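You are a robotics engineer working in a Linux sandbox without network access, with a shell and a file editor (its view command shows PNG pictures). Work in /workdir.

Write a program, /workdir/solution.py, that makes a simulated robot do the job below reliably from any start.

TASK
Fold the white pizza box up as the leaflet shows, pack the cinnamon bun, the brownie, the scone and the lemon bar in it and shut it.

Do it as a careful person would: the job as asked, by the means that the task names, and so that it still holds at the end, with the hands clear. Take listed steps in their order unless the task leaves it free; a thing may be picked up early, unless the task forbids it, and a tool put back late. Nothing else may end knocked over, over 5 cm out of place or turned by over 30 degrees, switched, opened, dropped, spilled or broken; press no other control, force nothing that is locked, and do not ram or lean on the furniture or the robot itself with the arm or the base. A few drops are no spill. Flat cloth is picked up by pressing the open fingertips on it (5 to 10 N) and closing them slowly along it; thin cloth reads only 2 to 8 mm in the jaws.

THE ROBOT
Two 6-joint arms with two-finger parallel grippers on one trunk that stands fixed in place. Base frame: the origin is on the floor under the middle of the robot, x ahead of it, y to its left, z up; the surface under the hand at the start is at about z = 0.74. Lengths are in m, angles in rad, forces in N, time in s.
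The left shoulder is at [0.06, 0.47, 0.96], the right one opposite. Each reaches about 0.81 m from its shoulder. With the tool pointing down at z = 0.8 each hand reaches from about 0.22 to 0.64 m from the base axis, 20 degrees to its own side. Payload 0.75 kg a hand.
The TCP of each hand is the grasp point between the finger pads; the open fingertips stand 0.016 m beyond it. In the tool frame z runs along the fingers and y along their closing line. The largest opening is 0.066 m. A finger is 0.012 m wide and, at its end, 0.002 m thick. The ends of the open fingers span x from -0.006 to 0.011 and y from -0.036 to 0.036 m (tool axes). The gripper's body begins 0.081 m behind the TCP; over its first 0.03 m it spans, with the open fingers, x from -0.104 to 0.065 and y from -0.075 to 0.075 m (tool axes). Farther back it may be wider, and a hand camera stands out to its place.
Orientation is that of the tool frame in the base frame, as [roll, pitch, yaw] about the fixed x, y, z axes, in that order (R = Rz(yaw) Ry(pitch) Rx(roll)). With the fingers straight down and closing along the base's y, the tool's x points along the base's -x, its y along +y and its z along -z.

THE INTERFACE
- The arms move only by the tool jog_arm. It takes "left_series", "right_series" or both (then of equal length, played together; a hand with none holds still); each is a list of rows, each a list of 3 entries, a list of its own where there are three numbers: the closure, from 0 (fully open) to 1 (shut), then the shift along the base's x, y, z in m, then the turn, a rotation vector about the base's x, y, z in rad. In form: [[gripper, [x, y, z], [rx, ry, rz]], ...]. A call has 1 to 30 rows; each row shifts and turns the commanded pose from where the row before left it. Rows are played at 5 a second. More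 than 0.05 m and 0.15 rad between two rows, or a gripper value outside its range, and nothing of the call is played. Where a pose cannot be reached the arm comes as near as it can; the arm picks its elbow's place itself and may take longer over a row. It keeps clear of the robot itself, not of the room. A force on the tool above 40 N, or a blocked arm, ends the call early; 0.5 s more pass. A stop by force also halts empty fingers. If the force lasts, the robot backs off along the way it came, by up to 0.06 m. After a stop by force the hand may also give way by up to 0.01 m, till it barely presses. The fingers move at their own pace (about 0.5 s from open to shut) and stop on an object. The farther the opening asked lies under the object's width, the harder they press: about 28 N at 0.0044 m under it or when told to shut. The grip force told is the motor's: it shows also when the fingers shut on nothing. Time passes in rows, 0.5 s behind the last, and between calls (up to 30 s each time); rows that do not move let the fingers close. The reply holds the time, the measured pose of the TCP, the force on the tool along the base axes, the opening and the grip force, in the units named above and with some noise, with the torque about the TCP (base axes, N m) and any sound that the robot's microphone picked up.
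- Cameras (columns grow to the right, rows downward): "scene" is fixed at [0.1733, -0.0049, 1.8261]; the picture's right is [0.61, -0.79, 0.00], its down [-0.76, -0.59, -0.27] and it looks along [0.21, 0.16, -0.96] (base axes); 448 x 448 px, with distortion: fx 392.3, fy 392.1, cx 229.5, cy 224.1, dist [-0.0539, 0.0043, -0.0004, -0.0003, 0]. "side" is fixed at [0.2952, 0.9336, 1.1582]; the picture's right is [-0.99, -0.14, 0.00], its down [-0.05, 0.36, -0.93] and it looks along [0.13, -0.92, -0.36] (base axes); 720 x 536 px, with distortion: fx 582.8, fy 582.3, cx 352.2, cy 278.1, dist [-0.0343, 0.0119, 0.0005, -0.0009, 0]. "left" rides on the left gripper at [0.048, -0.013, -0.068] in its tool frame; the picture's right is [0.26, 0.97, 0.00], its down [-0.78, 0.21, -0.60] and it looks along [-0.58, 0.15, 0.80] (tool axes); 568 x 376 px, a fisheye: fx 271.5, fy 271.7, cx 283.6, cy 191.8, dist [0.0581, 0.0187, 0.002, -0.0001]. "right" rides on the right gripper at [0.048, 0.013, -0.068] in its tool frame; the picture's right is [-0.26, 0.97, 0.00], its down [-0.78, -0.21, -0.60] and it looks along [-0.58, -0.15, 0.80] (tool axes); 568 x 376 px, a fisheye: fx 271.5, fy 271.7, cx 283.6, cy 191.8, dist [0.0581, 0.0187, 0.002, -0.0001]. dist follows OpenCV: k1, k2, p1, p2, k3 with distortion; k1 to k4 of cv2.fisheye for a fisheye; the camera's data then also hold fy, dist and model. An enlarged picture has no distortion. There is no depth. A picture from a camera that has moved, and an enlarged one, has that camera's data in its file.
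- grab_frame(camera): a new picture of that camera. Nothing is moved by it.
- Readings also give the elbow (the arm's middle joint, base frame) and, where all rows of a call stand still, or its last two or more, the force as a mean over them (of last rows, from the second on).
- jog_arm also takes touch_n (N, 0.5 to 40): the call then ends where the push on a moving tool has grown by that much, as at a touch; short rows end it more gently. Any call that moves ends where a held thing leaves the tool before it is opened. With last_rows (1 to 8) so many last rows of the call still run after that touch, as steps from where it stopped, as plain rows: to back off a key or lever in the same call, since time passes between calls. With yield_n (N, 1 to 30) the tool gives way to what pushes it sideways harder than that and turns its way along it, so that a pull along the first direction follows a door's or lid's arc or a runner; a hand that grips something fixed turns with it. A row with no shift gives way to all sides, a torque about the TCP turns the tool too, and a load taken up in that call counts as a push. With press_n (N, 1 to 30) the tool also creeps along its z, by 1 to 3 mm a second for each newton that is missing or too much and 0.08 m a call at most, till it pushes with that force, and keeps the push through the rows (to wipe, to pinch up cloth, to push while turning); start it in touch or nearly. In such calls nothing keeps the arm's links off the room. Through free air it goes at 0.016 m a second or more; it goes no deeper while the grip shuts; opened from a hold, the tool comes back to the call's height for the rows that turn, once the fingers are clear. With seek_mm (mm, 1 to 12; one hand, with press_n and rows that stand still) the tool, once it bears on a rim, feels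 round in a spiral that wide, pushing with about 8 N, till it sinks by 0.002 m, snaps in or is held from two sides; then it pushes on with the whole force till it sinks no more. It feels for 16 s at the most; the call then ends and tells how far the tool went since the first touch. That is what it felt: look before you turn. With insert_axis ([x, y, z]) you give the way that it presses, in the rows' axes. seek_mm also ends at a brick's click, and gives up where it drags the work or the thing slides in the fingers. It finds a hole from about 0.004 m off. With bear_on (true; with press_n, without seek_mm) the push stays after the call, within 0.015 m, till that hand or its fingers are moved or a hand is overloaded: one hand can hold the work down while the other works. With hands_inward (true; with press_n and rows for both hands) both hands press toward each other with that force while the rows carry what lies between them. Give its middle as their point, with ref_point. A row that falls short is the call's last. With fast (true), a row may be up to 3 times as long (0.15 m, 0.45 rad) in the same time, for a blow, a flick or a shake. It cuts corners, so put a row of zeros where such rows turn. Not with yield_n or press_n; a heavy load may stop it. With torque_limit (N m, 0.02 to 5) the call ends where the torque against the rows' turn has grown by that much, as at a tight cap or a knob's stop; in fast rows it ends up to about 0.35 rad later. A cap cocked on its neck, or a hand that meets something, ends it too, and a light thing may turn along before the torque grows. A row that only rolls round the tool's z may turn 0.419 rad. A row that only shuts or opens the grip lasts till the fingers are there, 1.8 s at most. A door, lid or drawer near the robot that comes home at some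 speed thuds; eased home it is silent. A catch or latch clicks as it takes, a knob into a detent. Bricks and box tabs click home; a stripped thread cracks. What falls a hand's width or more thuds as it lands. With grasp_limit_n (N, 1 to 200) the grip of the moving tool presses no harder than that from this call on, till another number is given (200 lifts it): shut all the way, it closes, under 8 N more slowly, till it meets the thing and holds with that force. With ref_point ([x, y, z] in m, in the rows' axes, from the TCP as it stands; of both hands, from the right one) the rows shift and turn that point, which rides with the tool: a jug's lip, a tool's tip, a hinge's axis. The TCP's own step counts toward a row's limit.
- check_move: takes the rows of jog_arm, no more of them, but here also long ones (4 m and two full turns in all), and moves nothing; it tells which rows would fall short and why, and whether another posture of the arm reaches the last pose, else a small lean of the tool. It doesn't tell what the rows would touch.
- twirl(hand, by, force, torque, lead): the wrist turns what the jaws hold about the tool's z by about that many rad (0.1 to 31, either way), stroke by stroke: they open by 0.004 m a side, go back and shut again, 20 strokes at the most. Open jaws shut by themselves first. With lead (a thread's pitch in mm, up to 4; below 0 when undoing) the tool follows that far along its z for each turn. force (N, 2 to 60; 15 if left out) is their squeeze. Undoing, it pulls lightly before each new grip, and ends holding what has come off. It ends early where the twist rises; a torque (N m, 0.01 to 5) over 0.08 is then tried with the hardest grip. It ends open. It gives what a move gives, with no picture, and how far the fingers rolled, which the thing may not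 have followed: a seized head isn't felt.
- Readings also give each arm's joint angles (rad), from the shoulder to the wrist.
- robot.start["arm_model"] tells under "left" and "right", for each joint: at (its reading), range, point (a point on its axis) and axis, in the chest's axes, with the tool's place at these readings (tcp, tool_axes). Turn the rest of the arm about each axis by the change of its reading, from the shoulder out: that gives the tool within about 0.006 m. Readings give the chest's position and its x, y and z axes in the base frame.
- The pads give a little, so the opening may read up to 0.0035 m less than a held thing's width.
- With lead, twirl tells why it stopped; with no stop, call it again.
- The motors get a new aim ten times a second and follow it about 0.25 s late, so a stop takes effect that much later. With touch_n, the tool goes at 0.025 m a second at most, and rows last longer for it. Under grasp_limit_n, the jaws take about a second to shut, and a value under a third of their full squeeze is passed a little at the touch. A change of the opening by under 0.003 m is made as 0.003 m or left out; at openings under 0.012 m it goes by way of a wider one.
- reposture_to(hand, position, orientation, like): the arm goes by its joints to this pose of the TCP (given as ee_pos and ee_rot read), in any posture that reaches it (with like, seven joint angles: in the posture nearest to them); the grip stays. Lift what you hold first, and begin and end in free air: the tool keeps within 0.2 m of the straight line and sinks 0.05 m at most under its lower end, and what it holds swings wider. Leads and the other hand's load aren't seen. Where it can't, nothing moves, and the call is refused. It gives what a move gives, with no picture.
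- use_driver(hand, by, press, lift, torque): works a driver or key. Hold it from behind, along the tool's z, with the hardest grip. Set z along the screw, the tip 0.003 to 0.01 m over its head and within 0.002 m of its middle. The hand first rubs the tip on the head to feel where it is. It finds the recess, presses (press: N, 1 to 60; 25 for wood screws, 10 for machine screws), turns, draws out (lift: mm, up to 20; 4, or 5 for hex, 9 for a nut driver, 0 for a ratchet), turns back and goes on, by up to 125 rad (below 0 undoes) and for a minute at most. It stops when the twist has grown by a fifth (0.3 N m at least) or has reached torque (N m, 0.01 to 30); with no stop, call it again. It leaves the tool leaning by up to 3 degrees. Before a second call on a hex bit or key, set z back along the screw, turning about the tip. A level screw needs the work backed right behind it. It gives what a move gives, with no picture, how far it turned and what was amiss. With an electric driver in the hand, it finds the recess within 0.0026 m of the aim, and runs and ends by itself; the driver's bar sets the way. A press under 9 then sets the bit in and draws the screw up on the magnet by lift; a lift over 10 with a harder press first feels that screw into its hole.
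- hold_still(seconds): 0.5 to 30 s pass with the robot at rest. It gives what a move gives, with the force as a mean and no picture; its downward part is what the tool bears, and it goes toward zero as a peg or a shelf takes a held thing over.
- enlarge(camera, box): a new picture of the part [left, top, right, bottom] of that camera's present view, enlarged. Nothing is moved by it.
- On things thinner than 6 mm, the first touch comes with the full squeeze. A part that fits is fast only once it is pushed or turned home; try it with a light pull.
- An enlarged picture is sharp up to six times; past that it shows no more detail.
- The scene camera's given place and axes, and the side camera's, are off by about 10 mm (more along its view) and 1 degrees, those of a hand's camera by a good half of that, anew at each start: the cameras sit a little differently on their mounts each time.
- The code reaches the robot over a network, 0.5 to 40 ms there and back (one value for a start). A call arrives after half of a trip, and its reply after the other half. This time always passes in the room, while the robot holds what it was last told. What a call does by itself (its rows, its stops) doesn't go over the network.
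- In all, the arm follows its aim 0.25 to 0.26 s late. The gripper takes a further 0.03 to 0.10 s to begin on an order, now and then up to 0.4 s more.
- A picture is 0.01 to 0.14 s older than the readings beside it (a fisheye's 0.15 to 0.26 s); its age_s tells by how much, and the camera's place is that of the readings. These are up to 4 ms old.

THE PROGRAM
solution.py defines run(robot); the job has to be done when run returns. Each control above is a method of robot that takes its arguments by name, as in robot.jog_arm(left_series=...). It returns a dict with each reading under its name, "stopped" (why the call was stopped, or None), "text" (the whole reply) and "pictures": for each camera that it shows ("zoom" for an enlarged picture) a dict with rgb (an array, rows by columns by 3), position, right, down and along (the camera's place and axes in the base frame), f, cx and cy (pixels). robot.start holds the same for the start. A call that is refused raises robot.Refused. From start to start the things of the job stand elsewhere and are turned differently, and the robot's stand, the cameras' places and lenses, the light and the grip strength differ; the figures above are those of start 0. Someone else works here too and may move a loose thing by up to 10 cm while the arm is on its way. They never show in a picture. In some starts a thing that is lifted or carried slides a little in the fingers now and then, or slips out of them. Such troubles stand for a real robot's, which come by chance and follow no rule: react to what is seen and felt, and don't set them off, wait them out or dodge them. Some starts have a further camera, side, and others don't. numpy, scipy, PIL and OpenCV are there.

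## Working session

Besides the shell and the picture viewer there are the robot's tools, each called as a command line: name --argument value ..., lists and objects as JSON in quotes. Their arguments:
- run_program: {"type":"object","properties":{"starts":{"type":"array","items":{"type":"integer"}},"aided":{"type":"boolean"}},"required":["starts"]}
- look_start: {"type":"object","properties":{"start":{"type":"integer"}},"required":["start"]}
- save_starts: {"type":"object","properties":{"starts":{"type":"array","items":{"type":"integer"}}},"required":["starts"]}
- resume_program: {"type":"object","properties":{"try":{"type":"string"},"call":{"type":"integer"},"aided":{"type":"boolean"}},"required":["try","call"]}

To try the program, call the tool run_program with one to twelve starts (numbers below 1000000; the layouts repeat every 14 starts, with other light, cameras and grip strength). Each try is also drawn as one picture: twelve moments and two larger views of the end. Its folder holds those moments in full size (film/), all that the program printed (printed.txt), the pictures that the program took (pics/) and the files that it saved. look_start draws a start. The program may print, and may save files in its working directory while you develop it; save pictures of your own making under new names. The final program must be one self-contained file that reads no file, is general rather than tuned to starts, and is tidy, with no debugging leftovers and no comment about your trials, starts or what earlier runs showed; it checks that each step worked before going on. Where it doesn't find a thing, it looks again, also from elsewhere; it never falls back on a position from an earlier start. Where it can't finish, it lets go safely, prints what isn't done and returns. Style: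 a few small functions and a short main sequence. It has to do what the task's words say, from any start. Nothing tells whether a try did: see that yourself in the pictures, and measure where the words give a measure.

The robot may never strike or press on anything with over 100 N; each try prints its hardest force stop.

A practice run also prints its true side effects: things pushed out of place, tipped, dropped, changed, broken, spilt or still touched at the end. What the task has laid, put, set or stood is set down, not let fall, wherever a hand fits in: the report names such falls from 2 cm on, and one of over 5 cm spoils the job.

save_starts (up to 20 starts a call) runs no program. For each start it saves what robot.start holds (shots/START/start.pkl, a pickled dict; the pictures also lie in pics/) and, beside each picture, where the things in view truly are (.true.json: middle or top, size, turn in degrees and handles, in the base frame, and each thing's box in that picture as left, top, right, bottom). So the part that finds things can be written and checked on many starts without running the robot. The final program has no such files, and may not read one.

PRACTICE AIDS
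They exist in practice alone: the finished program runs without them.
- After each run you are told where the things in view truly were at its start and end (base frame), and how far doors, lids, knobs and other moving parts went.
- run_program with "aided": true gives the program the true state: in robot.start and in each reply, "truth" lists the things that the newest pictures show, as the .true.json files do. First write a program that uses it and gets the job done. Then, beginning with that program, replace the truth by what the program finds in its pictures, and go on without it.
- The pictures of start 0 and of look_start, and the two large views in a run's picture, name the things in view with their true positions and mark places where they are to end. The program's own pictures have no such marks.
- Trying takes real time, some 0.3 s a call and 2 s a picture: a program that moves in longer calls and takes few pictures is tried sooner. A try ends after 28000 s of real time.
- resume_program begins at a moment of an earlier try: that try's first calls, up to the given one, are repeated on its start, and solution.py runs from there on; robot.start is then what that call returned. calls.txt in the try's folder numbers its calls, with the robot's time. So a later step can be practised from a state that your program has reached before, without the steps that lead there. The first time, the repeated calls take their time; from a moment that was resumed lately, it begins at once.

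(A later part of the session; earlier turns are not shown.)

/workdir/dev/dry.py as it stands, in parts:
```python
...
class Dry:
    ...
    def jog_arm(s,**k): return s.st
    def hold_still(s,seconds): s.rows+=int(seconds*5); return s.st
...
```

```bash
cd /workdir && cat src/d_arms.py && grep -n "PASTRIES\|class Pastry" -A6 src/c_vision.py | head -90
```

```text
# ---------------------------------------------------------------- the arms

HANDS = ('left', 'right')
UPPER_ARM, FOREARM, HAND = np.hypot(59.55, 300), 300, 199.7
CROOK = np.arctan2(59.55, 300)
TOOL_ON_WRIST = turn(np.pi / 2 * Y)
JOINT_RANGE = np.array([[-3.05, -1.815, 0.42, -3.05, -1.83, -3.05], [3.05, 1.2, 3.1, 3.05, 2.199, 3.05]])
JOINT_FRICTION = np.array([3, 14, 11, 4, 3, 7]) * 1e-3  # rad by which a joint trails
JOINT_STIFFNESS = np.array([80, 220, 200, 65, 100, 30]) * 1e3  # N mm per rad
JOINT_SAG = np.array([0, 2.7, 2.5, 15, 11, 0]) * 1e-6  # rad per N mm of the arm's own weight
FULL_OPENING = 66


def angle_opposite(side, first, second):
    """A triangle's angle from its sides."""
    return np.arccos((first ** 2 + second ** 2 - side ** 2) / (2 * first * second))


@dataclass
class Aim:
    """Where a fingertip (-1 or 1, or 0 for midway between them) is to be, and the force that it is to exert."""
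    point: np.ndarray
    axes: np.ndarray
    opening: float = 0
    finger: float = 0
    force: np.ndarray = field(default_factory=lambda: np.zeros(3))

    def lever(self):
        return self.axes @ [4, self.finger * self.opening / 2, 16]

    def tcp(self):
        return self.point - self.lever()

    def toward(self, other, share):
        blend = {name: getattr(self, name) + share * (getattr(other, name) - getattr(self, name))
                 for name in ('point', 'opening', 'finger', 'force')}
        return Aim(axes=turn(share * turn_vector(other.axes @ self.axes.T)) @ self.axes, **blend)

    def steps_to(self, other, speed, spin):
        """How many steps of a fifth of a second the way takes."""
        return int(np.ceil(max(5 * norm(other.tcp() - self.tcp()) / speed,
                               5 * norm(turn_vector(other.axes @ self.axes.T)) / spin,
                               abs(other.opening - self.opening) / 22, norm(other.force - self.force) / 5, 0.5)))

    def moved(self, shift):
        """The shifted aim, without force."""
        return Aim(self.point + shift, self.axes, self.opening, self.finger)


def aim(box, point, axes, opening=0, finger=0, force=(0, 0, 0)):
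    """An aim given in the box's frame. Its height is that of the fingertip's lowest corner."""
    corner = 5.5 * abs(axes[2, 0]) + 1.5 * abs(axes[2, 1])
    return Aim(box.world(point + corner * Z), box.axes() @ axes, opening, finger, yawed(box.pose[2]) @ force)


class Arm:
    """One arm's kinematics. `errors` are its joints' offsets, its shoulder's shift and turn, and its camera's."""

    def __init__(self, name, reply):
        self.name, self.side = name, 1 if name == 'left' else -1
        self.shoulder = np.array([60, 470 * self.side, 960.0])
        self.signs = np.array([-1, 1, 1, -1, 1, -1]) if name == 'left' else np.ones(6)
        self.errors, self.heading = np.zeros(18), np.zeros(6)
        self.read(reply)
        self.restart(self.joints, self.opening)

    def read(self, reply):
        self.joints = np.delete(reply[self.name + '_joint angles'], 2) * self.signs
        self.opening = 1000 * reply[self.name + '_opening']

    def restart(self, commanded, opening):
        """Go on from where the arm is, with these joint angles as the robot's last command."""
        self.commanded, self.wanted, self.sent = self.chain(commanded)[:2], self.joints, self.joints
        tcp, axes = self.tool(self.joints)
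        self.aim = Aim(tcp + axes @ [4, 0, 16], axes, opening)

    def chain(self, joints):
        """The nominal TCP and tool axes, and a point on each joint's axis and its direction."""
        waist = turn(joints[0] * Z)
        elbow = self.shoulder + waist @ turn((joints[1] + CROOK) * Y) @ Z * UPPER_ARM
        forearm = waist @ turn((joints[1] + joints[2] - np.pi / 2) * Y)
        wrist = elbow + forearm[:, 0] * FOREARM
        bent = forearm @ turn(joints[3] * X) @ turn(joints[4] * Y)
        axes = bent @ turn(joints[5] * X) @ TOOL_ON_WRIST
        return (wrist + axes[:, 2] * HAND, axes, np.array([self.shoulder, self.shoulder, elbow, wrist, wrist, wrist]),
                np.array([Z, waist[:, 1], waist[:, 1], forearm[:, 0], bent[:, 1], bent[:, 0]]))

    def tool(self, joints):
        """The true TCP and tool axes at these readings."""
        tcp, axes, *_ = self.chain(joints + self.errors[:6])
        lean = turn(self.errors[9:12])
        return self.shoulder + self.errors[6:9] + lean @ (tcp - self.shoulder), lean @ axes

    def camera(self, joints, eye, axes):
        """The true place and axes of the hand's camera, from those that are given at these readings."""
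        (given_tcp, given, *_), (tcp, true) = self.chain(joints), self.tool(joints)
        return (tcp + true @ (given.T @ (eye - given_tcp) + self.errors[12:15]),
                true @ turn(self.errors[15:]) @ given.T @ axes)

    def housings(self):
        """Middles and radii of balls that cover the forearm and the hand's motors, which can shine as pale as card."""
        tcp, axes, points, _ = self.chain(self.joints)
        motors = tcp + np.array([(-90, 0, -110), (0, 0, -160)]) @ axes.T
        return [(spot, 42) for spot in np.linspace(*points[2:4], 12)] + [(spot, 33) for spot in motors]

    def solve(self, goal):
        """The joint readings that meet the aim, or None."""
        lean = turn(self.errors[9:12])
        axes = lean.T @ goal.axes
        wrist = lean.T @ (goal.tcp() - self.shoulder - self.errors[6:9]) - axes[:, 2] * HAND
        span = norm(wrist)
        if not 50 < span < UPPER_ARM + FOREARM:
            return None
        waist = np.arctan2(wrist[1], wrist[0])
        lift = np.arccos(wrist[2] / span) - angle_opposite(FOREARM, UPPER_ARM, span) - CROOK
        elbow = np.pi - angle_opposite(span, UPPER_ARM, FOREARM) + CROOK
        rest = (turn(waist * Z) @ turn((lift + elbow - np.pi / 2) * Y)).T @ axes @ TOOL_ON_WRIST.T
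        joints = np.array([waist, lift, elbow, np.arctan2(rest[1, 0], -rest[2, 0]),
                           np.arccos(np.clip(rest[0, 0], -1, 1)), np.arctan2(rest[0, 1], rest[0, 2])]) - self.errors[:6]
        return joints if (joints > JOINT_RANGE[0]).all() and (joints < JOINT_RANGE[1]).all() else None

    def reaches(self, *goals):
        return all(self.solve(goal) is not None for goal in goals)

    def meet(self, goal):
        """The joint readings for the aim, and that aim. If need be, the hand leans a little towards its shoulder."""
        axis = unit(np.cross(goal.axes[:, 2], goal.point - self.shoulder))
        for lean in np.radians(np.arange(0, 10, 0.25)):
            leant = replace(goal, axes=turn(lean * axis) @ goal.axes)
            joints = self.solve(leant)
            if joints is not None:
                return joints, leant
        raise Failed(f'the {self.name} hand cannot reach {goal.point.round()}')

    def give(self, joints, force, torque):
        """How far the joints give way under a load at the TCP, and under the arm's own weight."""
        tcp, axes, points, lines = self.chain(joints)
        masses = [(points[1] + points[2]) / 2, (points[2] + points[3]) / 2, points[3] + axes @ [-20, 0, 100]]
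        weight = sum(np.cross(lines, mass - points)[:, 2] * (np.arange(6) < borne) * newtons
                     for mass, borne, newtons in zip(masses, (2, 4, 6), (7.85, 8.83, 8.34)))
        return (np.cross(lines, tcp - points) @ force + lines @ torque) / JOINT_STIFFNESS, JOINT_SAG * weight

    def command(self, joints, goal):
        """The pose to ask for, so that in spite of friction and sag the arm comes to these joint angles."""
        push, sag = self.give(joints, goal.force, np.cross(goal.lever(), goal.force))
        self.heading = np.clip(self.heading + (joints + push - self.sent) / 0.001, -1, 1)
        self.wanted, self.sent, self.aim = joints, joints + push, goal
        return self.chain(self.sent + sag + JOINT_FRICTION * self.heading)[:2]

    def command_after_stop(self):
        """A stop changes the robot's command to the one that keeps the arm where it is."""
        return self.joints + self.give(self.joints, np.zeros(3), np.zeros(3))[1]

    def lag(self):
        """Where the fingertip is, from where it should be."""
        tcp, axes = self.tool(self.joints)
        return tcp + replace(self.aim, axes=axes).lever() - self.aim.point

    def aside(self):
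        return Aim(np.array([240, 450 * self.side, TABLE + 290]), leaning(6, 0), self.aim.opening)


class Arms:
    """Moves both arms through aims."""

    def __init__(self, robot):
        self.robot = robot
        self.arms = {hand: Arm(hand, robot.start) for hand in HANDS}
        self.left, self.right = self.arms.values()

    def call(self, control, **arguments):
        reply = getattr(self.robot, control)(**arguments)
        if 'left_opening' in reply:
            for arm in self.arms.values():
                arm.read(reply)
        return reply

    def wait(self, seconds):
        self.call('hold_still', seconds=seconds)

    def reposture(self, hand, goal):
        """Go by the robot's own planning; afterwards its command is known exactly."""
        arm = self.arms[hand]
        joints, _ = arm.meet(goal)
        tcp, axes, *_ = arm.chain(joints)
        self.call('reposture_to', hand=hand, position=(tcp / 1000).tolist(),
                  orientation=Rotation.from_matrix(axes).as_euler('xyz').tolist(),
                  like=np.insert(joints * arm.signs, 2, 0).tolist())
        arm.restart(joints, arm.aim.opening)

    def rows_to(self, poses):
        """The rows that take each hand's command to its next pose."""
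        moves = {hand: (tcp - self.arms[hand].commanded[0], turn_vector(axes @ self.arms[hand].commanded[1].T))
                 for hand, (tcp, axes, _) in poses.items()}
        count = 1 + int(max(max(norm(shift) / 49, norm(spin) / 0.147) for shift, spin in moves.values()))
        row = {}
        for hand, (shift, spin) in moves.items():
            *self.arms[hand].commanded, opening = poses[hand]
            row[hand + '_series'] = [float(np.clip(1 - opening / FULL_OPENING, 0, 1)),
                                     (shift / count / 1000).tolist(), (spin / count).tolist()]
        return [row] * count

    def play(self, steps, grip=None, carrying=False):
        """Send the steps. Card that leaves the fingers only interrupts them; any other stop is a failure."""
        poses = [{hand: (*self.arms[hand].command(joints, goal), goal.opening) for hand, (joints, goal) in step.items()}
                 for step in steps]
        while poses:
            rows, done = [], []
            while len(set(done)) < len(poses) and len(rows) < 26:
                rows += self.rows_to(poses[len(set(done))])
                done += [len(set(done))] * (len(rows) - len(done))
            series = {key: [row[key] for row in rows] for key in rows[0]}
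            reply = self.call('jog_arm', **series, **({'grasp_limit_n': grip} if grip else {}))
            if not reply['stopped']:
                poses = poses[done[-1] + 1:]
                continue
            idle = {hand: (*arm.commanded, arm.aim.opening) for hand, arm in self.arms.items()}
            row = re.search(r'row (\d+)', reply['text'])
            self.wait(1)
            for arm in self.arms.values():
                arm.commanded = arm.chain(arm.command_after_stop())[:2]
            if carrying or 'left the tool' not in reply['stopped'] or not row:
                for arm in self.arms.values():
                    arm.restart(arm.command_after_stop(), arm.aim.opening)
                raise Failed(reply['stopped'])
            poses = [{**idle, **pose} for pose in poses[done[min(int(row[1]), len(done)) - 1]:]]

    def go(self, speed=100, spin=0.7, grip=None, carrying=False, **ways):
        """Move the named hands together, straight from aim to aim, at up to these mm/s and rad/s."""
        ways = {hand: way if isinstance(way, list) else [way] for hand, way in ways.items()}
        steps, starts = [], {hand: self.arms[hand].aim for hand in ways}
        for k in range(max(map(len, ways.values()))):
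            ends = {hand: way[min(k, len(way) - 1)] for hand, way in ways.items()}
            count = max(starts[hand].steps_to(ends[hand], speed, spin) for hand in ways)
            for share in np.arange(1, count + 1) / count:
                steps.append({hand: self.arms[hand].meet(starts[hand].toward(ends[hand], share)) for hand in ways})
            starts = ends
        self.play(steps, grip, carrying)

    def swing(self, **goals):
        """Move the named hands through free air, evenly in each joint."""
        ways = {hand: (self.arms[hand].wanted, *self.arms[hand].meet(goal)) for hand, goal in goals.items()}
        count = 2 + int(max(max(np.abs(end - start).max() / 0.12, norm(goal.tcp() - self.arms[hand].aim.tcp()) / 40)
                            for hand, (start, end, goal) in ways.items()))
        self.play([{hand: (start + share * (end - start), goal) for hand, (start, end, goal) in ways.items()}
                   for share in np.arange(1, count + 1) / count])

    def rise(self, *hands, height=80):
        """Stop pushing and go straight up to at least this height over the table."""
        def way(now):
            return [now.moved(0), now.moved(max(0, TABLE + height - now.point[2]) * Z)]

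        self.go(150, **{hand: way(self.arms[hand].aim) for hand in hands})

    def step_aside(self, *hands):
        self.swing(**{hand: self.arms[hand].aside() for hand in hands})
        for hand in hands:
            self.reposture(hand, self.arms[hand].aside())


163:class Pastry:
164-    """`seen` is the height of the outline that shows, `period` the turn after which it looks the same,
165-    `sure` the least score at which it counts as found and `spot` its place in the tray."""
166-    name: str
167-    length: float
168-    width: float
169-    seen: float
--
175:PASTRIES = [Pastry('cinnamon bun', 54, 54, 8, 0, 0.62, (-26, -42)),
176-            Pastry('lemon bar', 56, 38, 17, 180, 0.51, (35, -37)),
177-            Pastry('brownie', 48, 48, 12, 90, 0.6, (-30, 25)),
178-            Pastry('scone', 49, 49, 23, 0, 0.7, (30, 27))]
179-
180-
181-def pastry_patterns(pastry, yaw, step):
```

```bash
cd /workdir && grep -n "SQ\|JOB\|!!\|>>" runs/083_start54/trace.txt | cut -c1-170 | head -150; cat runs/083_start54/printed.txt | tail -20
```

```text
1:JOB 19 pack the cinnamon bun call 397 0s
28:SQ cinnamon bun limit 4 ask 56.0 -> 55.8 0.1N then 55.8 0.1N 1.7s
31:SQ cinnamon bun limit 4 ask 52.5 -> 52.8 0.0N then 52.8 0.0N 1.3s
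33:  >> stopped in row 4 (left hand): the held thing left the tool; the commanded pose is now the measured one
37:SQ cinnamon bun limit 4 ask 49.0 -> 49.1 0.7N then 49.1 0.2N 3.7s
39:  >> stopped in row 4 (left hand): the held thing left the tool; the commanded pose is now the measured one
43:SQ cinnamon bun limit 4 ask 45.5 -> 45.1 2.4N then 45.1 2.3N 4.1s
47:SQ cinnamon bun limit 1 ask 0.0 -> 43.8 3.2N then 43.7 3.2N 4.0s
51:SQ cinnamon bun limit 1 ask 0.0 -> 50.3 0.8N then 50.3 0.7N 3.7s
55:SQ cinnamon bun limit 2 ask 0.0 -> 44.0 3.0N then 44.0 3.4N 4.3s
59:SQ cinnamon bun limit 2 ask 0.0 -> 45.8 2.0N then 45.8 2.0N 3.5s
63:SQ cinnamon bun limit 3 ask 0.0 -> 45.7 2.6N then 45.7 1.8N 4.0s
67:SQ cinnamon bun limit 3 ask 0.0 -> 45.6 2.3N then 45.6 2.6N 3.7s
71:SQ cinnamon bun limit 3 ask 0.0 -> 42.4 4.2N then 42.4 4.1N 4.4s
75:SQ cinnamon bun limit 4 ask 50.0 -> 51.2 0.1N then 51.2 0.1N 2.5s
79:SQ cinnamon bun limit 4 ask 50.0 -> 51.4 0.0N then 51.4 0.0N 2.5s
82:  >> stopped in row 5 (left hand): the held thing left the tool; the commanded pose is now the measured one
86:SQ cinnamon bun limit 4 ask 48.0 -> 48.5 1.3N then 48.2 0.4N 4.4s
89:  >> stopped in row 4 (left hand): the held thing left the tool; the commanded pose is now the measured one
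93:SQ cinnamon bun limit 4 ask 48.0 -> 47.8 0.5N then 47.8 0.9N 4.7s
97:SQ cinnamon bun limit 2 ask 0.0 -> 42.1 4.1N then 42.0 4.0N 4.5s
100:SQ cinnamon bun limit 3 ask 0.0 -> 42.0 3.6N then 42.0 3.2N 1.3s
103:SQ cinnamon bun limit 4 ask 0.0 -> 42.0 3.5N then 42.0 3.9N 1.3s
107:SQ cinnamon bun limit 1 ask 0.0 -> 47.9 1.1N then 48.0 1.0N 3.5s
110:  >> stopped in row 5 (left hand): the held thing left the tool; the commanded pose is now the measured one
114:SQ cinnamon bun limit 3 ask 48.0 -> 47.8 0.7N then 47.8 0.6N 4.6s
128:JOB 20 pack the lemon bar call 485 948s
145:SQ lemon bar limit 4 ask 40.0 -> 40.9 0.1N then 40.9 0.0N 2.1s
147:  >> stopped in row 4 (left hand): the held thing left the tool; the commanded pose is now the measured one
151:SQ lemon bar limit 4 ask 36.5 -> 34.7 25.3N then 34.7 25.4N 3.9s
154:SQ lemon bar limit 4 ask 33.0 -> 36.6 5.9N then 36.6 6.0N 1.4s
157:SQ lemon bar limit 4 ask 29.5 -> 36.6 5.4N then 36.6 6.2N 1.3s
161:SQ lemon bar limit 1 ask 0.0 -> 37.4 1.9N then 37.4 1.8N 3.5s
165:SQ lemon bar limit 1 ask 0.0 -> 37.3 2.3N then 37.3 2.8N 3.6s
169:SQ lemon bar limit 2 ask 0.0 -> 37.0 3.4N then 37.0 3.4N 3.5s
173:SQ lemon bar limit 2 ask 0.0 -> 37.0 4.0N then 37.0 4.0N 3.6s
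177:SQ lemon bar limit 3 ask 0.0 -> 37.0 4.3N then 37.0 4.1N 3.7s
181:SQ lemon bar limit 3 ask 0.0 -> 37.0 4.2N then 37.0 4.5N 3.7s
185:SQ lemon bar limit 3 ask 0.0 -> 37.0 3.6N then 37.0 3.4N 3.5s
189:SQ lemon bar limit 4 ask 34.0 -> 37.3 2.7N then 37.3 3.1N 2.9s
193:SQ lemon bar limit 4 ask 34.0 -> 36.6 5.7N then 36.6 5.6N 3.1s
197:SQ lemon bar limit 4 ask 32.0 -> 36.8 4.4N then 36.8 4.6N 3.2s
201:SQ lemon bar limit 4 ask 32.0 -> 37.0 4.2N then 37.0 4.4N 2.9s
205:SQ lemon bar limit 2 ask 0.0 -> 37.4 1.6N then 37.4 1.4N 3.5s
208:SQ lemon bar limit 3 ask 0.0 -> 37.4 1.7N then 37.4 2.3N 1.3s
211:SQ lemon bar limit 4 ask 0.0 -> 36.6 5.8N then 36.6 5.2N 1.9s
215:SQ lemon bar limit 1 ask 0.0 -> 37.4 2.2N then 37.4 2.0N 3.6s
219:SQ lemon bar limit 3 ask 32.0 -> 37.0 3.7N then 37.0 4.2N 3.1s
233:JOB 21 pack the brownie call 558 1088s
249:SQ brownie limit 4 ask 50.0 -> 49.9 0.1N then 49.9 0.0N 2.1s
251:  >> stopped in row 4 (left hand): the held thing left the tool; the commanded pose is now the measured one
255:SQ brownie limit 4 ask 46.5 -> 46.1 0.7N then 46.1 1.0N 3.2s
258:SQ brownie limit 4 ask 43.0 -> 44.3 2.3N then 44.4 0.9N 2.1s
261:SQ brownie limit 4 ask 39.5 -> 43.8 1.9N then 43.8 2.0N 6.1s
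265:SQ brownie limit 1 ask 0.0 -> 43.0 2.8N then 43.0 2.1N 4.1s
269:SQ brownie limit 1 ask 0.0 -> 43.6 1.8N then 43.6 2.0N 4.1s
273:SQ brownie limit 2 ask 0.0 -> 41.5 2.6N then 41.5 3.2N 4.1s
277:SQ brownie limit 2 ask 0.0 -> 41.3 3.5N then 41.3 3.1N 4.2s
281:SQ brownie limit 3 ask 0.0 -> 41.8 3.5N then 41.6 3.4N 4.1s
285:SQ brownie limit 3 ask 0.0 -> 41.5 3.5N then 41.5 3.3N 3.7s
289:SQ brownie limit 3 ask 0.0 -> 42.2 2.8N then 42.2 2.3N 4.2s
292:  >> stopped in row 4 (left hand): the held thing left the tool; the commanded pose is now the measured one
296:SQ brownie limit 4 ask 44.0 -> 44.5 0.3N then 43.8 0.5N 5.6s
300:SQ brownie limit 4 ask 44.0 -> 43.9 0.4N then 43.8 0.8N 3.0s
303:  >> stopped in row 5 (left hand): the held thing left the tool; the commanded pose is now the measured one
307:SQ brownie limit 4 ask 42.0 -> 41.9 1.1N then 41.9 1.9N 5.2s
310:  >> stopped in row 7 (left hand): the held thing left the tool; the commanded pose is now the measured one
314:SQ brownie limit 4 ask 42.0 -> 42.0 1.0N then 42.0 1.4N 5.5s
318:SQ brownie limit 2 ask 0.0 -> 39.0 3.6N then 39.0 3.7N 3.7s
321:SQ brownie limit 3 ask 0.0 -> 39.0 3.6N then 39.0 3.3N 1.3s
324:SQ brownie limit 4 ask 0.0 -> 39.0 3.9N then 39.0 4.0N 1.3s
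328:SQ brownie limit 1 ask 0.0 -> 43.6 1.2N then 43.6 1.5N 4.3s
331:  >> stopped in row 5 (left hand): the held thing left the tool; the commanded pose is now the measured one
335:SQ brownie limit 3 ask 42.0 -> 40.6 2.7N then 40.6 2.5N 5.1s
349:JOB 22 pack the scone call 639 1242s
364:SQ scone limit 4 ask 51.0 -> 52.6 0.1N then 52.6 0.0N 2.1s
367:SQ scone limit 4 ask 47.5 -> 47.5 0.8N then 47.4 0.3N 1.7s
369:  >> stopped in row 4 (left hand): the held thing left the tool; the commanded pose is now the measured one
373:SQ scone limit 4 ask 44.0 -> 44.3 1.2N then 44.2 1.1N 4.3s
376:SQ scone limit 4 ask 40.5 -> 41.4 3.5N then 41.3 3.4N 1.7s
380:SQ scone limit 1 ask 0.0 -> 45.2 0.8N then 45.2 0.7N 4.0s
384:SQ scone limit 1 ask 0.0 -> 44.4 1.2N then 44.4 0.4N 4.1s
388:SQ scone limit 2 ask 0.0 -> 41.2 3.0N then 41.2 3.1N 4.2s
392:SQ scone limit 2 ask 0.0 -> 39.4 3.4N then 39.8 4.4N 4.5s
396:SQ scone limit 3 ask 0.0 -> 40.6 3.1N then 40.6 3.8N 4.3s
400:SQ scone limit 3 ask 0.0 -> 41.0 2.8N then 41.0 3.2N 4.2s
404:SQ scone limit 3 ask 0.0 -> 40.1 3.9N then 40.1 3.9N 4.1s
407:  >> stopped in row 5 (left hand): the held thing left the tool; the commanded pose is now the measured one
411:SQ scone limit 4 ask 45.0 -> 43.3 1.2N then 43.3 2.0N 5.1s
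415:SQ scone limit 4 ask 45.0 -> 46.2 0.3N then 45.4 0.7N 3.3s
418:  >> stopped in row 7 (left hand): the held thing left the tool; the commanded pose is now the measured one
422:SQ scone limit 4 ask 43.0 -> 43.3 1.4N then 43.2 1.0N 5.2s
425:  >> stopped in row 5 (left hand): the held thing left the tool; the commanded pose is now the measured one
429:SQ scone limit 4 ask 43.0 -> 43.1 1.3N then 43.0 0.8N 5.8s
433:SQ scone limit 2 ask 0.0 -> 42.7 1.2N then 42.7 1.6N 3.8s
436:SQ scone limit 3 ask 0.0 -> 38.5 4.0N then 38.6 5.0N 1.8s
439:SQ scone limit 4 ask 0.0 -> 38.6 4.4N then 38.6 4.6N 1.4s
443:SQ scone limit 1 ask 0.0 -> 39.6 3.3N then 39.6 3.6N 3.7s
446:  >> stopped in row 6 (left hand): the held thing left the tool; the commanded pose is now the measured one
450:SQ scone limit 3 ask 43.0 -> 43.0 1.4N then 43.0 1.5N 5.5s
452:  !! Failed('the scone is not in the fingers')
479:  !! Failed('the scone is not to be seen')
506:  !! Failed('the scone is not to be seen')
533:  !! Failed('the scone is not to be seen')
560:  !! Failed('the scone is not to be seen')
Could not pack the scone: the scone is not in the fingers.
Could not pack the scone: the scone is not to be seen.
Could not pack the scone: the scone is not to be seen.
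Could not pack the scone: the scone is not to be seen.
Could not pack the scone: the scone is not to be seen.
Not done: pack the scone; shut the lid; put the board back
```

```bash
cd /workdir && sed -n 445,482p runs/083_start54/trace.txt | cut -c1-200; ls runs/083_start54 | head -20; ls runs/083_start54/pics | tail -22; cat tmp/seq.py
```

```text
c708 1380s close:1903 | l e[-5  2 -7] F[-4  2  0] o43.0
  >> stopped in row 6 (left hand): the held thing left the tool; the commanded pose is now the measured one
c709 1381s close:1903 | l e[-5  2 -7] F[-3  2 -1] o43.0 | r e[ 0  0 -3] F[ 0 -1  0] o0.0
c710 1382s close:1903 | l e[-4  2 -7] F[ 5 -3 -2] o43.0 | r e[-1  0 -3] F[-1  0  0] o0.0
c711 1384s close:1903 | l e[-4  2 -7] F[ 6 -4 -1] o43.0 | r e[-1  0 -3] F[0 0 0] o0.0
SQ scone limit 3 ask 43.0 -> 43.0 1.4N then 43.0 1.5N 5.5s
c712 1387s carry:1583 | l e[-1  0 -1] F[-5  7  2] o14.6
  !! Failed('the scone is not in the fingers')
c713 1388s withdraw:1717 | r e[ 1 -1 -2] F[2 1 2] o14.0
c714 1389s withdraw:1718 | r e[ 1  0 -2] F[2 1 3] o14.0
c715 1390s withdraw:1719 | r e[-4 -1  0] F[-2 -1 -3] o14.0
c716 1391s reposture:620 | r e[-2  0 -2] F[ 0  1 -1] o14.0
c717 1393s withdraw:1717 | l e[ 0  0 -3] F[-5  7  2] o14.0
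c718 1394s withdraw:1718 | l e[ 0  1 -3] F[-5  7  1] o14.0
c719 1397s withdraw:1719 | l e[-3  2 -4] F[-3  0 -3] o14.0
c720 1398s reposture:620 | l e[-3  2 -6] F[1 0 3] o14.0
  pic 113 call 721 scene look:752
  L113 [364.9 -31.7   2.6] moved [ 0.3 -0.1 -0.3] mis 0.02 err [ 0.9 -0.7 -0.4]  FW=99/92 0.9s
  pic 114 call 722 scene look:752
  L114 [364.9 -31.7   2.6] moved [-0. -0.  0.] mis 0.02 err [ 0.9 -0.7 -0.4]  back=41/39 FW=99/92 1.1s
  pic 115 call 723 scene views_of:1503
  food scone 0.30 [652.  220.4 750. ] 0 err [-92.  -10.6] yaw 3.0 tilt 90
  pic 116 call 724 scene views_of:1503
  food scone 0.00 [306.4 -90.2 750. ] 0 err [-437.6 -321.2] yaw 3.0 tilt 90
  pic 117 call 725 scene views_of:1503
  food scone 0.52 [222.5  84.3 750. ] 0 err [-521.5 -146.7] yaw 3.0 tilt 90
c726 1406s views_of:1507 | l e[-26  83  47] F[ 5 -4  1] o66.0
c727 1408s views_of:1507 | l e[ 2  0 -1] F[ 3 -4  0] o66.0
c728 1409s views_of:1508 | l e[ 2 -1  0] F[ 4 -4  1] o66.0 | r e[ 0  0 -1] F[0 0 0] o14.0
  pic 118 call 729 left views_of:1508
c730 1415s views_of:1509 | l e[ 71 -44  -2] F[-4  1 -2] o66.0
c731 1417s views_of:1509 | l e[0 0 0] F[-3  1 -2] o66.0
c732 1417s reposture:620 | l e[ 0  1 -1] F[ 0 -2 -2] o66.0
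  food scone 0.53 [467.5  -0.1 750. ] 0 err [-276.5 -231.1] yaw 3.0 tilt 90
  !! Failed('the scone is not to be seen')
c733 1419s withdraw:1717 | r e[ 2  1 -2] F[1 1 3] o28.0
c734 1420s withdraw:1718 | r e[ 1  0 -2] F[1 1 2] o28.0
c735 1421s withdraw:1719 | r e[-1  2  1] F[ 0 -1 -2] o28.0
calls.txt
film
film.png
job19.state
job20.state
job21.state
job22.state
log.pkl
p086.pkl
p087.pkl
p088.pkl
p089.pkl
p090.pkl
p091.pkl
p092.pkl
p093.pkl
p094.pkl
p095.pkl
p096.pkl
p097.pkl
827_zoom.json
827_zoom.png
828_zoom.json
828_zoom.png
829_zoom.json
829_zoom.png
834_left.json
834_left.png
846_zoom.json
846_zoom.png
847_zoom.json
847_zoom.png
848_zoom.json
848_zoom.png
849_zoom.json
849_zoom.png
850_zoom.json
850_zoom.png
854_left.json
854_left.png
866_zoom.json
866_zoom.png
import cv2,glob,numpy as np,os,sys
d='/workdir/runs/%s/pics/'%sys.argv[1]; a,b=map(int,sys.argv[2:4]); W=int(sys.argv[4]) if len(sys.argv)>4 else 400; n=1600//W
fs=[f for f in sorted(glob.glob(d+'*.png')) if a<=int(os.path.basename(f).split('_')[0])<=b]
ims=[]
for f in fs:
    im=cv2.imread(f); s=W/max(im.shape[:2]); im=cv2.resize(im,None,fx=s,fy=s,interpolation=cv2.INTER_AREA)
    c=np.zeros((W,W,3),'u1'); c[:im.shape[0],:im.shape[1]]=im; cv2.putText(c,os.path.basename(f),(5,20),0,0.6,(0,255,0),2); ims.append(c)
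while len(ims)%n: ims.append(ims[0]*0)
cv2.imwrite('/workdir/tmp/m.png',np.vstack([np.hstack(ims[k:k+n]) for k in range(0,len(ims),n)]))
```

```bash
cd /workdir && sed -n 155,260p src/c_vision.py
```

```text
    best = differential_evolution(cost, bounds + list(ranges.values()), x0=expected, popsize=7, maxiter=40,
                                  mutation=(0.4, 0.9), tol=0, atol=4, seed=0, polish=False).x
    for k, (low, high) in enumerate(ranges.values(), 3):
        best = min([best] + [np.r_[best[:k], angle, best[k + 1:]] for angle in np.arange(low, high, 1.5)], key=cost)
    return model(best)


@dataclass
class Pastry:
    """`seen` is the height of the outline that shows, `period` the turn after which it looks the same,
    `sure` the least score at which it counts as found and `spot` its place in the tray."""
    name: str
    length: float
    width: float
    seen: float
    period: float
    sure: float
    spot: tuple


PASTRIES = [Pastry('cinnamon bun', 54, 54, 8, 0, 0.62, (-26, -42)),
            Pastry('lemon bar', 56, 38, 17, 180, 0.51, (35, -37)),
            Pastry('brownie', 48, 48, 12, 90, 0.6, (-30, 25)),
            Pastry('scone', 49, 49, 23, 0, 0.7, (30, 27))]


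def pastry_patterns(pastry, yaw, step):
    """What the pastry's top looks like: on wood and, for the white lemon bar, on card too."""
    reach = int((pastry.length / 2 + 8) / step)
    y, x = step * np.mgrid[-reach:reach + 1, -reach:reach + 1]
    along, across = x * cos(yaw) + y * sin(yaw), y * cos(yaw) - x * sin(yaw)
    outside = (np.maximum(abs(along) - pastry.length / 2, abs(across) - pastry.width / 2) if pastry.period
               else np.hypot(x, y) - pastry.width / 2 + 2 * (pastry.name == 'scone'))
    top, icing = (np.clip(0.5 - (outside + inset) / step, 0, 1).astype('f4') for inset in (0, 2.5))
    return [top - 2 * icing, top - icing] if pastry.name == 'lemon bar' else [top]


def pastry_cues(plan, pastry):
    """The colour in which the pastry's outline shows best, and how much each spot looks like its middle."""
    def stands_out(image):
        return (blurred(image, 7 / step) - blurred(image, 35 / step)) / 0.06

    step = plan.step
    red, green, blue = np.moveaxis(np.log(np.maximum(plan.take(plan.view.rgb), 6)), -1, 0)
    yellow = cv2.medianBlur(green - blue, 3)
    cocoa = cv2.morphologyEx(blurred(red - green - 0.6 * yellow, 1), cv2.MORPH_CLOSE, patch(5))
    grain = blurred(np.abs(blurred(green, 1 / step) - blurred(green, 3 / step)), 6 / step) / 0.015
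    grain_all_over = cv2.erode(grain, patch(20 / step))
    rimmed = (cv2.dilate(yellow, patch(50 / step)) - blurred(yellow, 7 / step)) / 0.3
    image, likeness = {'cinnamon bun': (yellow, np.minimum(stands_out(yellow), grain_all_over - 1)),
                       'scone': (yellow, np.minimum(stands_out(yellow), 2 - grain)),
                       'brownie': (cocoa, stands_out(cocoa) * 1.1),
                       'lemon bar': (np.minimum(yellow, np.median(yellow) + 0.4), rimmed)}[pastry.name]
    return image, np.clip(likeness, 0, 1)


def find_pastry(view, pastry, centre, half, foot, step=1.5, taken=()):
    """How well the pastry fits (up to 1), its foot's middle and its yaw, if it stands `foot` above the table."""
    plan = Plan(view, [*centre[:2], TABLE + foot + pastry.seen], half + 40, step)
    image, likeness = pastry_cues(plan, pastry)
    for other in taken:
        likeness[norm(plan.points - other, axis=-1) < 42] = 0
    matches = []
    for yaw in np.arange(0, pastry.period or 1, 5):
        for pattern in pastry_patterns(pastry, yaw, step):
            edge = len(pattern) // 2
            scores = cv2.matchTemplate(image, pattern, cv2.TM_CCOEFF_NORMED) * likeness[edge:-edge, edge:-edge]
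            _, score, _, (column, row) = cv2.minMaxLoc(scores)
            matches.append((score, *plan.points[row + edge, column + edge, :2], yaw))
    score, x, y, yaw = max(matches)
    return score, np.array([x, y, TABLE + foot]), yaw


def find_board(view, near):
    """The board within 11 cm of a point, by its edges: it is paler than the table."""
    plan = Plan(view, [*near[:2], TABLE + BOARD], 240, 2)
    green = np.log(np.maximum(plan.take(view.rgb[..., 1]), 6))
    edges = np.clip(green - blurred(green, 4), -0.05, 0.05) / 0.05
    matches = []
    for yaw in np.arange(0, 90, 1.5):
        square = np.abs(Frame([*near[:2], yaw]).local(plan.points[55:-55, 55:-55])[..., :2]).max(-1) < BOARD_HALF
        pattern = square - blurred(square, 4)
        _, score, _, spot = cv2.minMaxLoc(cv2.matchTemplate(edges, pattern / np.abs(pattern).sum(), cv2.TM_CCORR))
        matches.append((score, *(near[:2] + 2 * (np.array(spot) - 55)), yaw))
    if max(matches)[0] < 0.33:
        raise Failed('the board is not to be seen')
    return Frame(max(matches)[1:])
```

```bash
cd /workdir && ls runs/083_start54/pics | sed -n 1,60p | tr '\n' ' '; python3 tmp/seq.py 083_start54 740 800 400
```

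```text
450_zoom.json 450_zoom.png 451_zoom.json 451_zoom.png 454_zoom.json 454_zoom.png 458_zoom.json 458_zoom.png 459_zoom.json 459_zoom.png 460_zoom.json 460_zoom.png 464_left.json 464_left.png 534_zoom.json 534_zoom.png 540_zoom.json 540_zoom.png 541_zoom.json 541_zoom.png 542_zoom.json 542_zoom.png 543_zoom.json 543_zoom.png 544_zoom.json 544_zoom.png 548_left.json 548_left.png 610_zoom.json 610_zoom.png 616_zoom.json 616_zoom.png 617_zoom.json 617_zoom.png 618_zoom.json 618_zoom.png 619_zoom.json 619_zoom.png 620_zoom.json 620_zoom.png 624_left.json 624_left.png 693_zoom.json 693_zoom.png 699_zoom.json 699_zoom.png 700_zoom.json 700_zoom.png 701_zoom.json 701_zoom.png 702_zoom.json 702_zoom.png 703_zoom.json 703_zoom.png 708_left.json 708_left.png 785_zoom.json 785_zoom.png 786_zoom.json 786_zoom.png 
```

View /workdir/runs/083_start54/film.png

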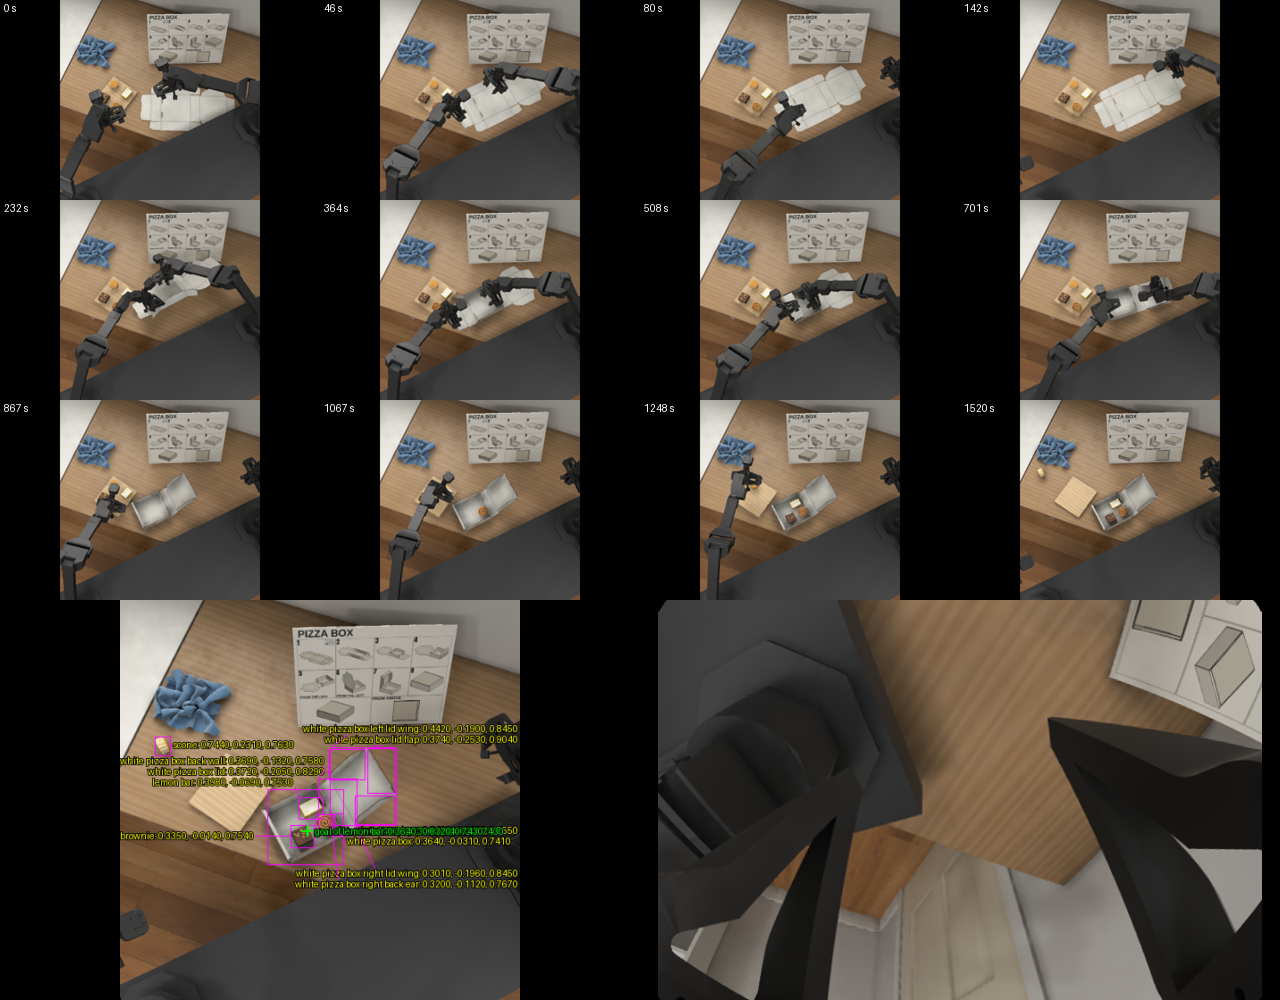

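```bash
cd /workdir && ls -d runs/08*; d=$(ls -d runs/*_start180); echo $d; grep -n "grasp_limit_n\": 4\|grasp_limit_n': 4\|grasp_limit_n=4" $d/calls.txt | cut -c1-160 | tail; head -5 $d/calls.txt | cut -c1-200; tail -75 $d/calls.txt | cut -c1-140
```

```text
runs/080_start168
runs/080_start169
runs/080_start170
runs/080_start171
runs/080_start172
runs/080_start173
runs/080_start174
runs/081_start175
runs/081_start176
runs/081_start177
runs/081_start178
runs/081_start179
runs/081_start180
runs/081_start181
runs/082_start194
runs/083_start54
runs/081_start180
1 2.3 s reposture_to
2 4.0 s reposture_to
3 4.0 s grab_frame
4 4.2 s enlarge
5 5.8 s jog_arm
536 975.0 s jog_arm
537 977.4 s jog_arm
538 977.4 s enlarge
539 979.4 s jog_arm
540 980.5 s jog_arm
541 983.1 s jog_arm
542 986.9 s jog_arm
543 987.6 s reposture_to
544 987.6 s enlarge
545 988.2 s enlarge
546 988.3 s enlarge
547 989.4 s enlarge
548 989.4 s enlarge
549 992.6 s jog_arm
550 993.7 s jog_arm
551 994.7 s hold_still
552 994.7 s grab_frame
553 995.8 s jog_arm
554 999.5 s jog_arm
555 1002.6 s jog_arm
556 1002.7 s enlarge
557 1004.5 s jog_arm
558 1005.6 s jog_arm
559 1008.1 s jog_arm
560 1011.6 s jog_arm
561 1012.4 s reposture_to
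562 1012.4 s enlarge
563 1013.1 s enlarge
564 1013.1 s enlarge
565 1014.0 s enlarge
566 1014.1 s enlarge
567 1017.8 s jog_arm
568 1018.9 s jog_arm
569 1019.9 s hold_still
570 1019.9 s grab_frame
571 1021.0 s jog_arm
572 1025.5 s jog_arm
573 1028.3 s jog_arm
574 1028.3 s enlarge
575 1030.2 s jog_arm
576 1031.4 s jog_arm
577 1034.1 s jog_arm
578 1037.4 s jog_arm
579 1038.1 s reposture_to
580 1038.1 s enlarge
581 1038.7 s enlarge
582 1044.7 s jog_arm
583 1046.8 s jog_arm
584 1046.8 s enlarge
585 1049.1 s jog_arm
586 1052.5 s jog_arm
587 1054.4 s jog_arm
588 1056.8 s jog_arm
589 1057.7 s jog_arm
590 1057.7 s enlarge
591 1059.8 s jog_arm
592 1061.3 s jog_arm
593 1062.8 s hold_still
594 1062.8 s enlarge
595 1064.2 s jog_arm
596 1065.7 s hold_still
597 1067.5 s jog_arm
598 1069.0 s hold_still
599 1070.7 s jog_arm
600 1070.7 s enlarge
601 1073.6 s jog_arm
602 1079.1 s hold_still
603 1080.8 s jog_arm
604 1084.3 s hold_still
605 1086.0 s jog_arm
606 1091.8 s jog_arm
607 1092.9 s jog_arm
608 1093.6 s reposture_to
609 1094.3 s reposture_to
610 1094.3 s enlarge
```

```bash
cd /workdir && cat > solution.py <<'EOF'
def run(robot):
    def show(tag, r):
        print(tag, 'clock', r['clock'], 'opening %.1f' % (1000 * r['left_opening']), 'grip', r['left_grip_force'], r.get('stopped'))
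    show('after the grip', robot.start)
    print(robot.start['text'][-500:])
    for _ in range(3):
        show('held', robot.hold_still(seconds=1))
    robot.grab_frame(camera='left')
    show('opened', robot.jog_arm(left_series=[[0, [0, 0, 0], [0, 0, 0]]] * 3))
    show('lifted', robot.jog_arm(left_series=[[0, [0, 0, 0.02], [0, 0, 0]]] * 2))
    robot.hold_still(seconds=1)
    robot.grab_frame(camera='left')
EOF
```

```text
(no output)
```

resume_program --try "081_start180" --call 572

```text
start 180: the program ran to its end; ended at 1034 s after 8 calls; force stops 0; side effects: scone broken; picture: runs/084_start180/film.png
truly, at the start (base frame, m): white pizza box middle [0.332, -0.161, 0.741], turned 153.0 degrees; cinnamon bun middle [0.471, 0.129, 0.762], turned -150.0 degrees; white pizza box inside top [0.331, -0.163, 0.743], turned 153.0 degrees; brownie middle [0.549, 0.172, 0.761], turned -144.0 degrees; scone middle [0.596, 0.092, 0.763], turned -130.0 degrees; lemon bar middle [0.518, 0.049, 0.76], turned -65.0 degrees; white pizza box right side middle [0.241, -0.115, 0.741], turned to -0.0 degrees (shut 90.0, open 0.0); white pizza box back wall middle [0.283, -0.257, 0.741], turned to -0.0 degrees (shut 90.0, open 0.0); white pizza box front wall middle [0.38, -0.065, 0.741], turned to -0.0 degrees (shut 90.0, open 0.0); white pizza box left side middle [0.423, -0.207, 0.741], turned to -0.0 degrees (shut 90.0, open 0.0); white pizza box wall top middle [0.393, -0.04, 0.741], turned to -0.0 degrees (shut 90.0, open 0.0); white pizza box right back ear middle [0.192, -0.21, 0.741], turned to 0.0 degrees (shut 90.0, open 0.0); white pizza box right front ear middle [0.289, -0.019, 0.741], turned to -0.0 degrees (shut 90.0, open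 0.0); white pizza box left back ear middle [0.374, -0.302, 0.741], turned to 0.0 degrees (shut 90.0, open 0.0); white pizza box left front ear middle [0.471, -0.111, 0.741], turned to -0.0 degrees (shut 90.0, open 0.0); white pizza box inner wall middle [0.406, -0.014, 0.741], turned to 0.0 degrees (shut 90.0, open 0.0)
truly, at the end (base frame, m): white pizza box middle [0.375, -0.026, 0.741], turned -175.0 degrees; cinnamon bun middle [0.351, -0.072, 0.755], turned 167.0 degrees; white pizza box inside top [0.375, -0.027, 0.743], turned -175.0 degrees; brownie middle [0.343, -0.003, 0.754], turned -175.0 degrees; scone middle [0.602, 0.102, 0.763], turned -128.0 degrees; lemon bar middle [0.411, -0.064, 0.753], turned -87.0 degrees; bun board middle [0.54, 0.118, 0.745], turned 33.0 degrees; white pizza box left front ear middle [0.416, 0.056, 0.768], turned to 89.6 degrees (shut 90.0, open 0.0); white pizza box left side middle [0.452, -0.02, 0.767], turned to 88.9 degrees (shut 90.0, open 0.0); white pizza box wall top middle [0.369, 0.053, 0.793], turned to 81.0 degrees (shut 90.0, open 0.0); white pizza box front wall middle [0.369, 0.056, 0.767], turned to 89.5 degrees (shut 90.0, open 0.0); white pizza box inner wall middle [0.369, 0.049, 0.768], turned to 98.1 degrees (shut 90.0, open 0.0); towel middle [0.851, 0.118, 0.756], its own corners [[0.96, 0.152, 0.745], [0.848, 0.232, 0.742], [0.713, 0.088, 0.743], [0.856, 0.015, 0.741]], 26% lying open; white pizza box left back ear middle [0.43, -0.1, 0.768], turned to 90.3 degrees (shut 90.0, open 0.0); white pizza box right front ear middle [0.321, 0.049, 0.768], turned to 89.6 degrees (shut 90.0, open 0.0); white pizza box lid flap middle [0.393, -0.251, 0.902], turned to 56.1 degrees (shut 90.0, open 0.0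)
truly, parts that move: white pizza box right side turns from 90 (shut) to 0 (open) degrees: -0 at the start, -0 to 152.4 on the way, 88.7 at the end; white pizza box back wall turns from 90 (shut) to 0 (open) degrees: -0 at the start, -1.8 to 40.4 on the way, 39 at the end; white pizza box front wall turns from 90 (shut) to 0 (open) degrees: -0 at the start, -0 to 91.4 on the way, 89.5 at the end; white pizza box left side turns from 90 (shut) to 0 (open) degrees: -0 at the start, -0 to 147.8 on the way, 88.9 at the end; white pizza box wall top turns from 90 (shut) to 0 (open) degrees: -0 at the start, -0.2 to 97.4 on the way, 81 at the end; white pizza box right back ear turns from 90 (shut) to 0 (open) degrees: 0 at the start, -50.4 to 155.1 on the way, 90.4 at the end; white pizza box right front ear turns from 90 (shut) to 0 (open) degrees: -0 at the start, -50.4 to 155.7 on the way, 89.6 at the end; white pizza box left back ear turns from 90 (shut) to 0 (open) degrees: 0 at the start, -31.8 to 155 on the way, 90.3 at the end
after the grip clock 1025.5 opening 37.1 grip 2.3 None
right_ee_pos: [0.2407, -0.4523, 1.0424]
right_ee_rot: [3.019, -0.01, 1.546]
right_contact_force: [-0.3, -0.4, 0.2]
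right_mean force: [0.0, -0.23, 0.0]
right_torque: [0.03, 0.01, 0.0]
right_opening: 0.0
right_grip_force: 22.8
right_joint angles: [0.105, -0.681, 0.0, 2.218, -0.005, 1.482, 1.7]
right_elbow: [-0.0821, -0.4848, 1.2301]
left joints allow a turn about the tool's z of: [2.967, -2.967]
chest position: [0.0001, -0.0001, 0.96]
chest axes: [[1.0, 0.0, 0.0], [0.0, 1.0, 0.0], [0.0, 0.0, 1.0]]
held clock 1027.0 opening 37.8 grip 3.8 None
held clock 1028.5 opening 37.8 grip 4.2 None
held clock 1030.0 opening 37.8 grip 4.0 None
opened clock 1031.3 opening 65.8 grip 0.1 None
lifted clock 1032.2 opening 65.8 grip 0.1 None
```

```bash
cd /workdir && ls runs/084_start180/pics | tail -6; python3 - <<'EOF'
import cv2,glob,numpy as np
fs=sorted(glob.glob('/workdir/runs/084_start180/pics/*_left.png'))[-3:]
print(fs)
cv2.imwrite('/workdir/tmp/m.png',np.hstack([cv2.imread(f) for f in fs]))
EOF
```

```text
635_left.json
635_left.png
639_left.json
639_left.png
['/workdir/runs/084_start180/pics/635_left.png', '/workdir/runs/084_start180/pics/639_left.png']
```

View /workdir/tmp/m.png

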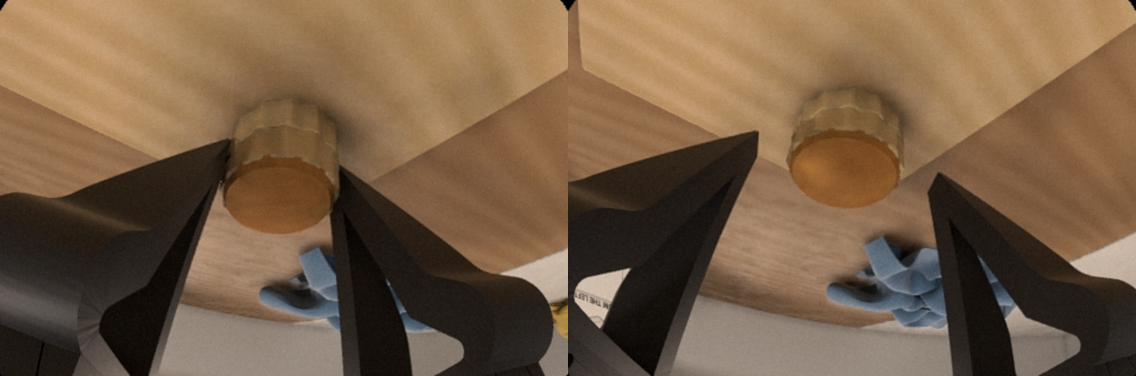

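```bash
cd /workdir && cat > tmp/probe.py <<'EOF'
import sys
ask, limit, n = sys.argv[1:4]
open('/workdir/solution.py', 'w').write('''
def run(robot):
    row = lambda o: [1 - o / 66, [0, 0, 0], [0, 0, 0]]
    out = []
    for k in range(%s):
        r = robot.jog_arm(left_series=[row((66 + %s) / 2)] + [row(%s)] * 6, grasp_limit_n=%s)
        h = robot.hold_still(seconds=0.5)
        out.append('%%.1f/%%.1f:%%.1fN%%s' %% (1000 * r['left_opening'], 1000 * h['left_opening'], h['left_grip_force'], '!' if r['stopped'] else ''))
        robot.jog_arm(left_series=[row(66)] * 2)
    print(*out)
''' % (n, ask, ask, limit))
EOF
python3 tmp/probe.py 39 4 25; cat solution.py
```

```text
def run(robot):
    row = lambda o: [1 - o / 66, [0, 0, 0], [0, 0, 0]]
    out = []
    for k in range(25):
        r = robot.jog_arm(left_series=[row((66 + 39) / 2)] + [row(39)] * 6, grasp_limit_n=4)
        h = robot.hold_still(seconds=0.5)
        out.append('%.1f/%.1f:%.1fN%s' % (1000 * r['left_opening'], 1000 * h['left_opening'], h['left_grip_force'], '!' if r['stopped'] else ''))
        robot.jog_arm(left_series=[row(66)] * 2)
    print(*out)
```

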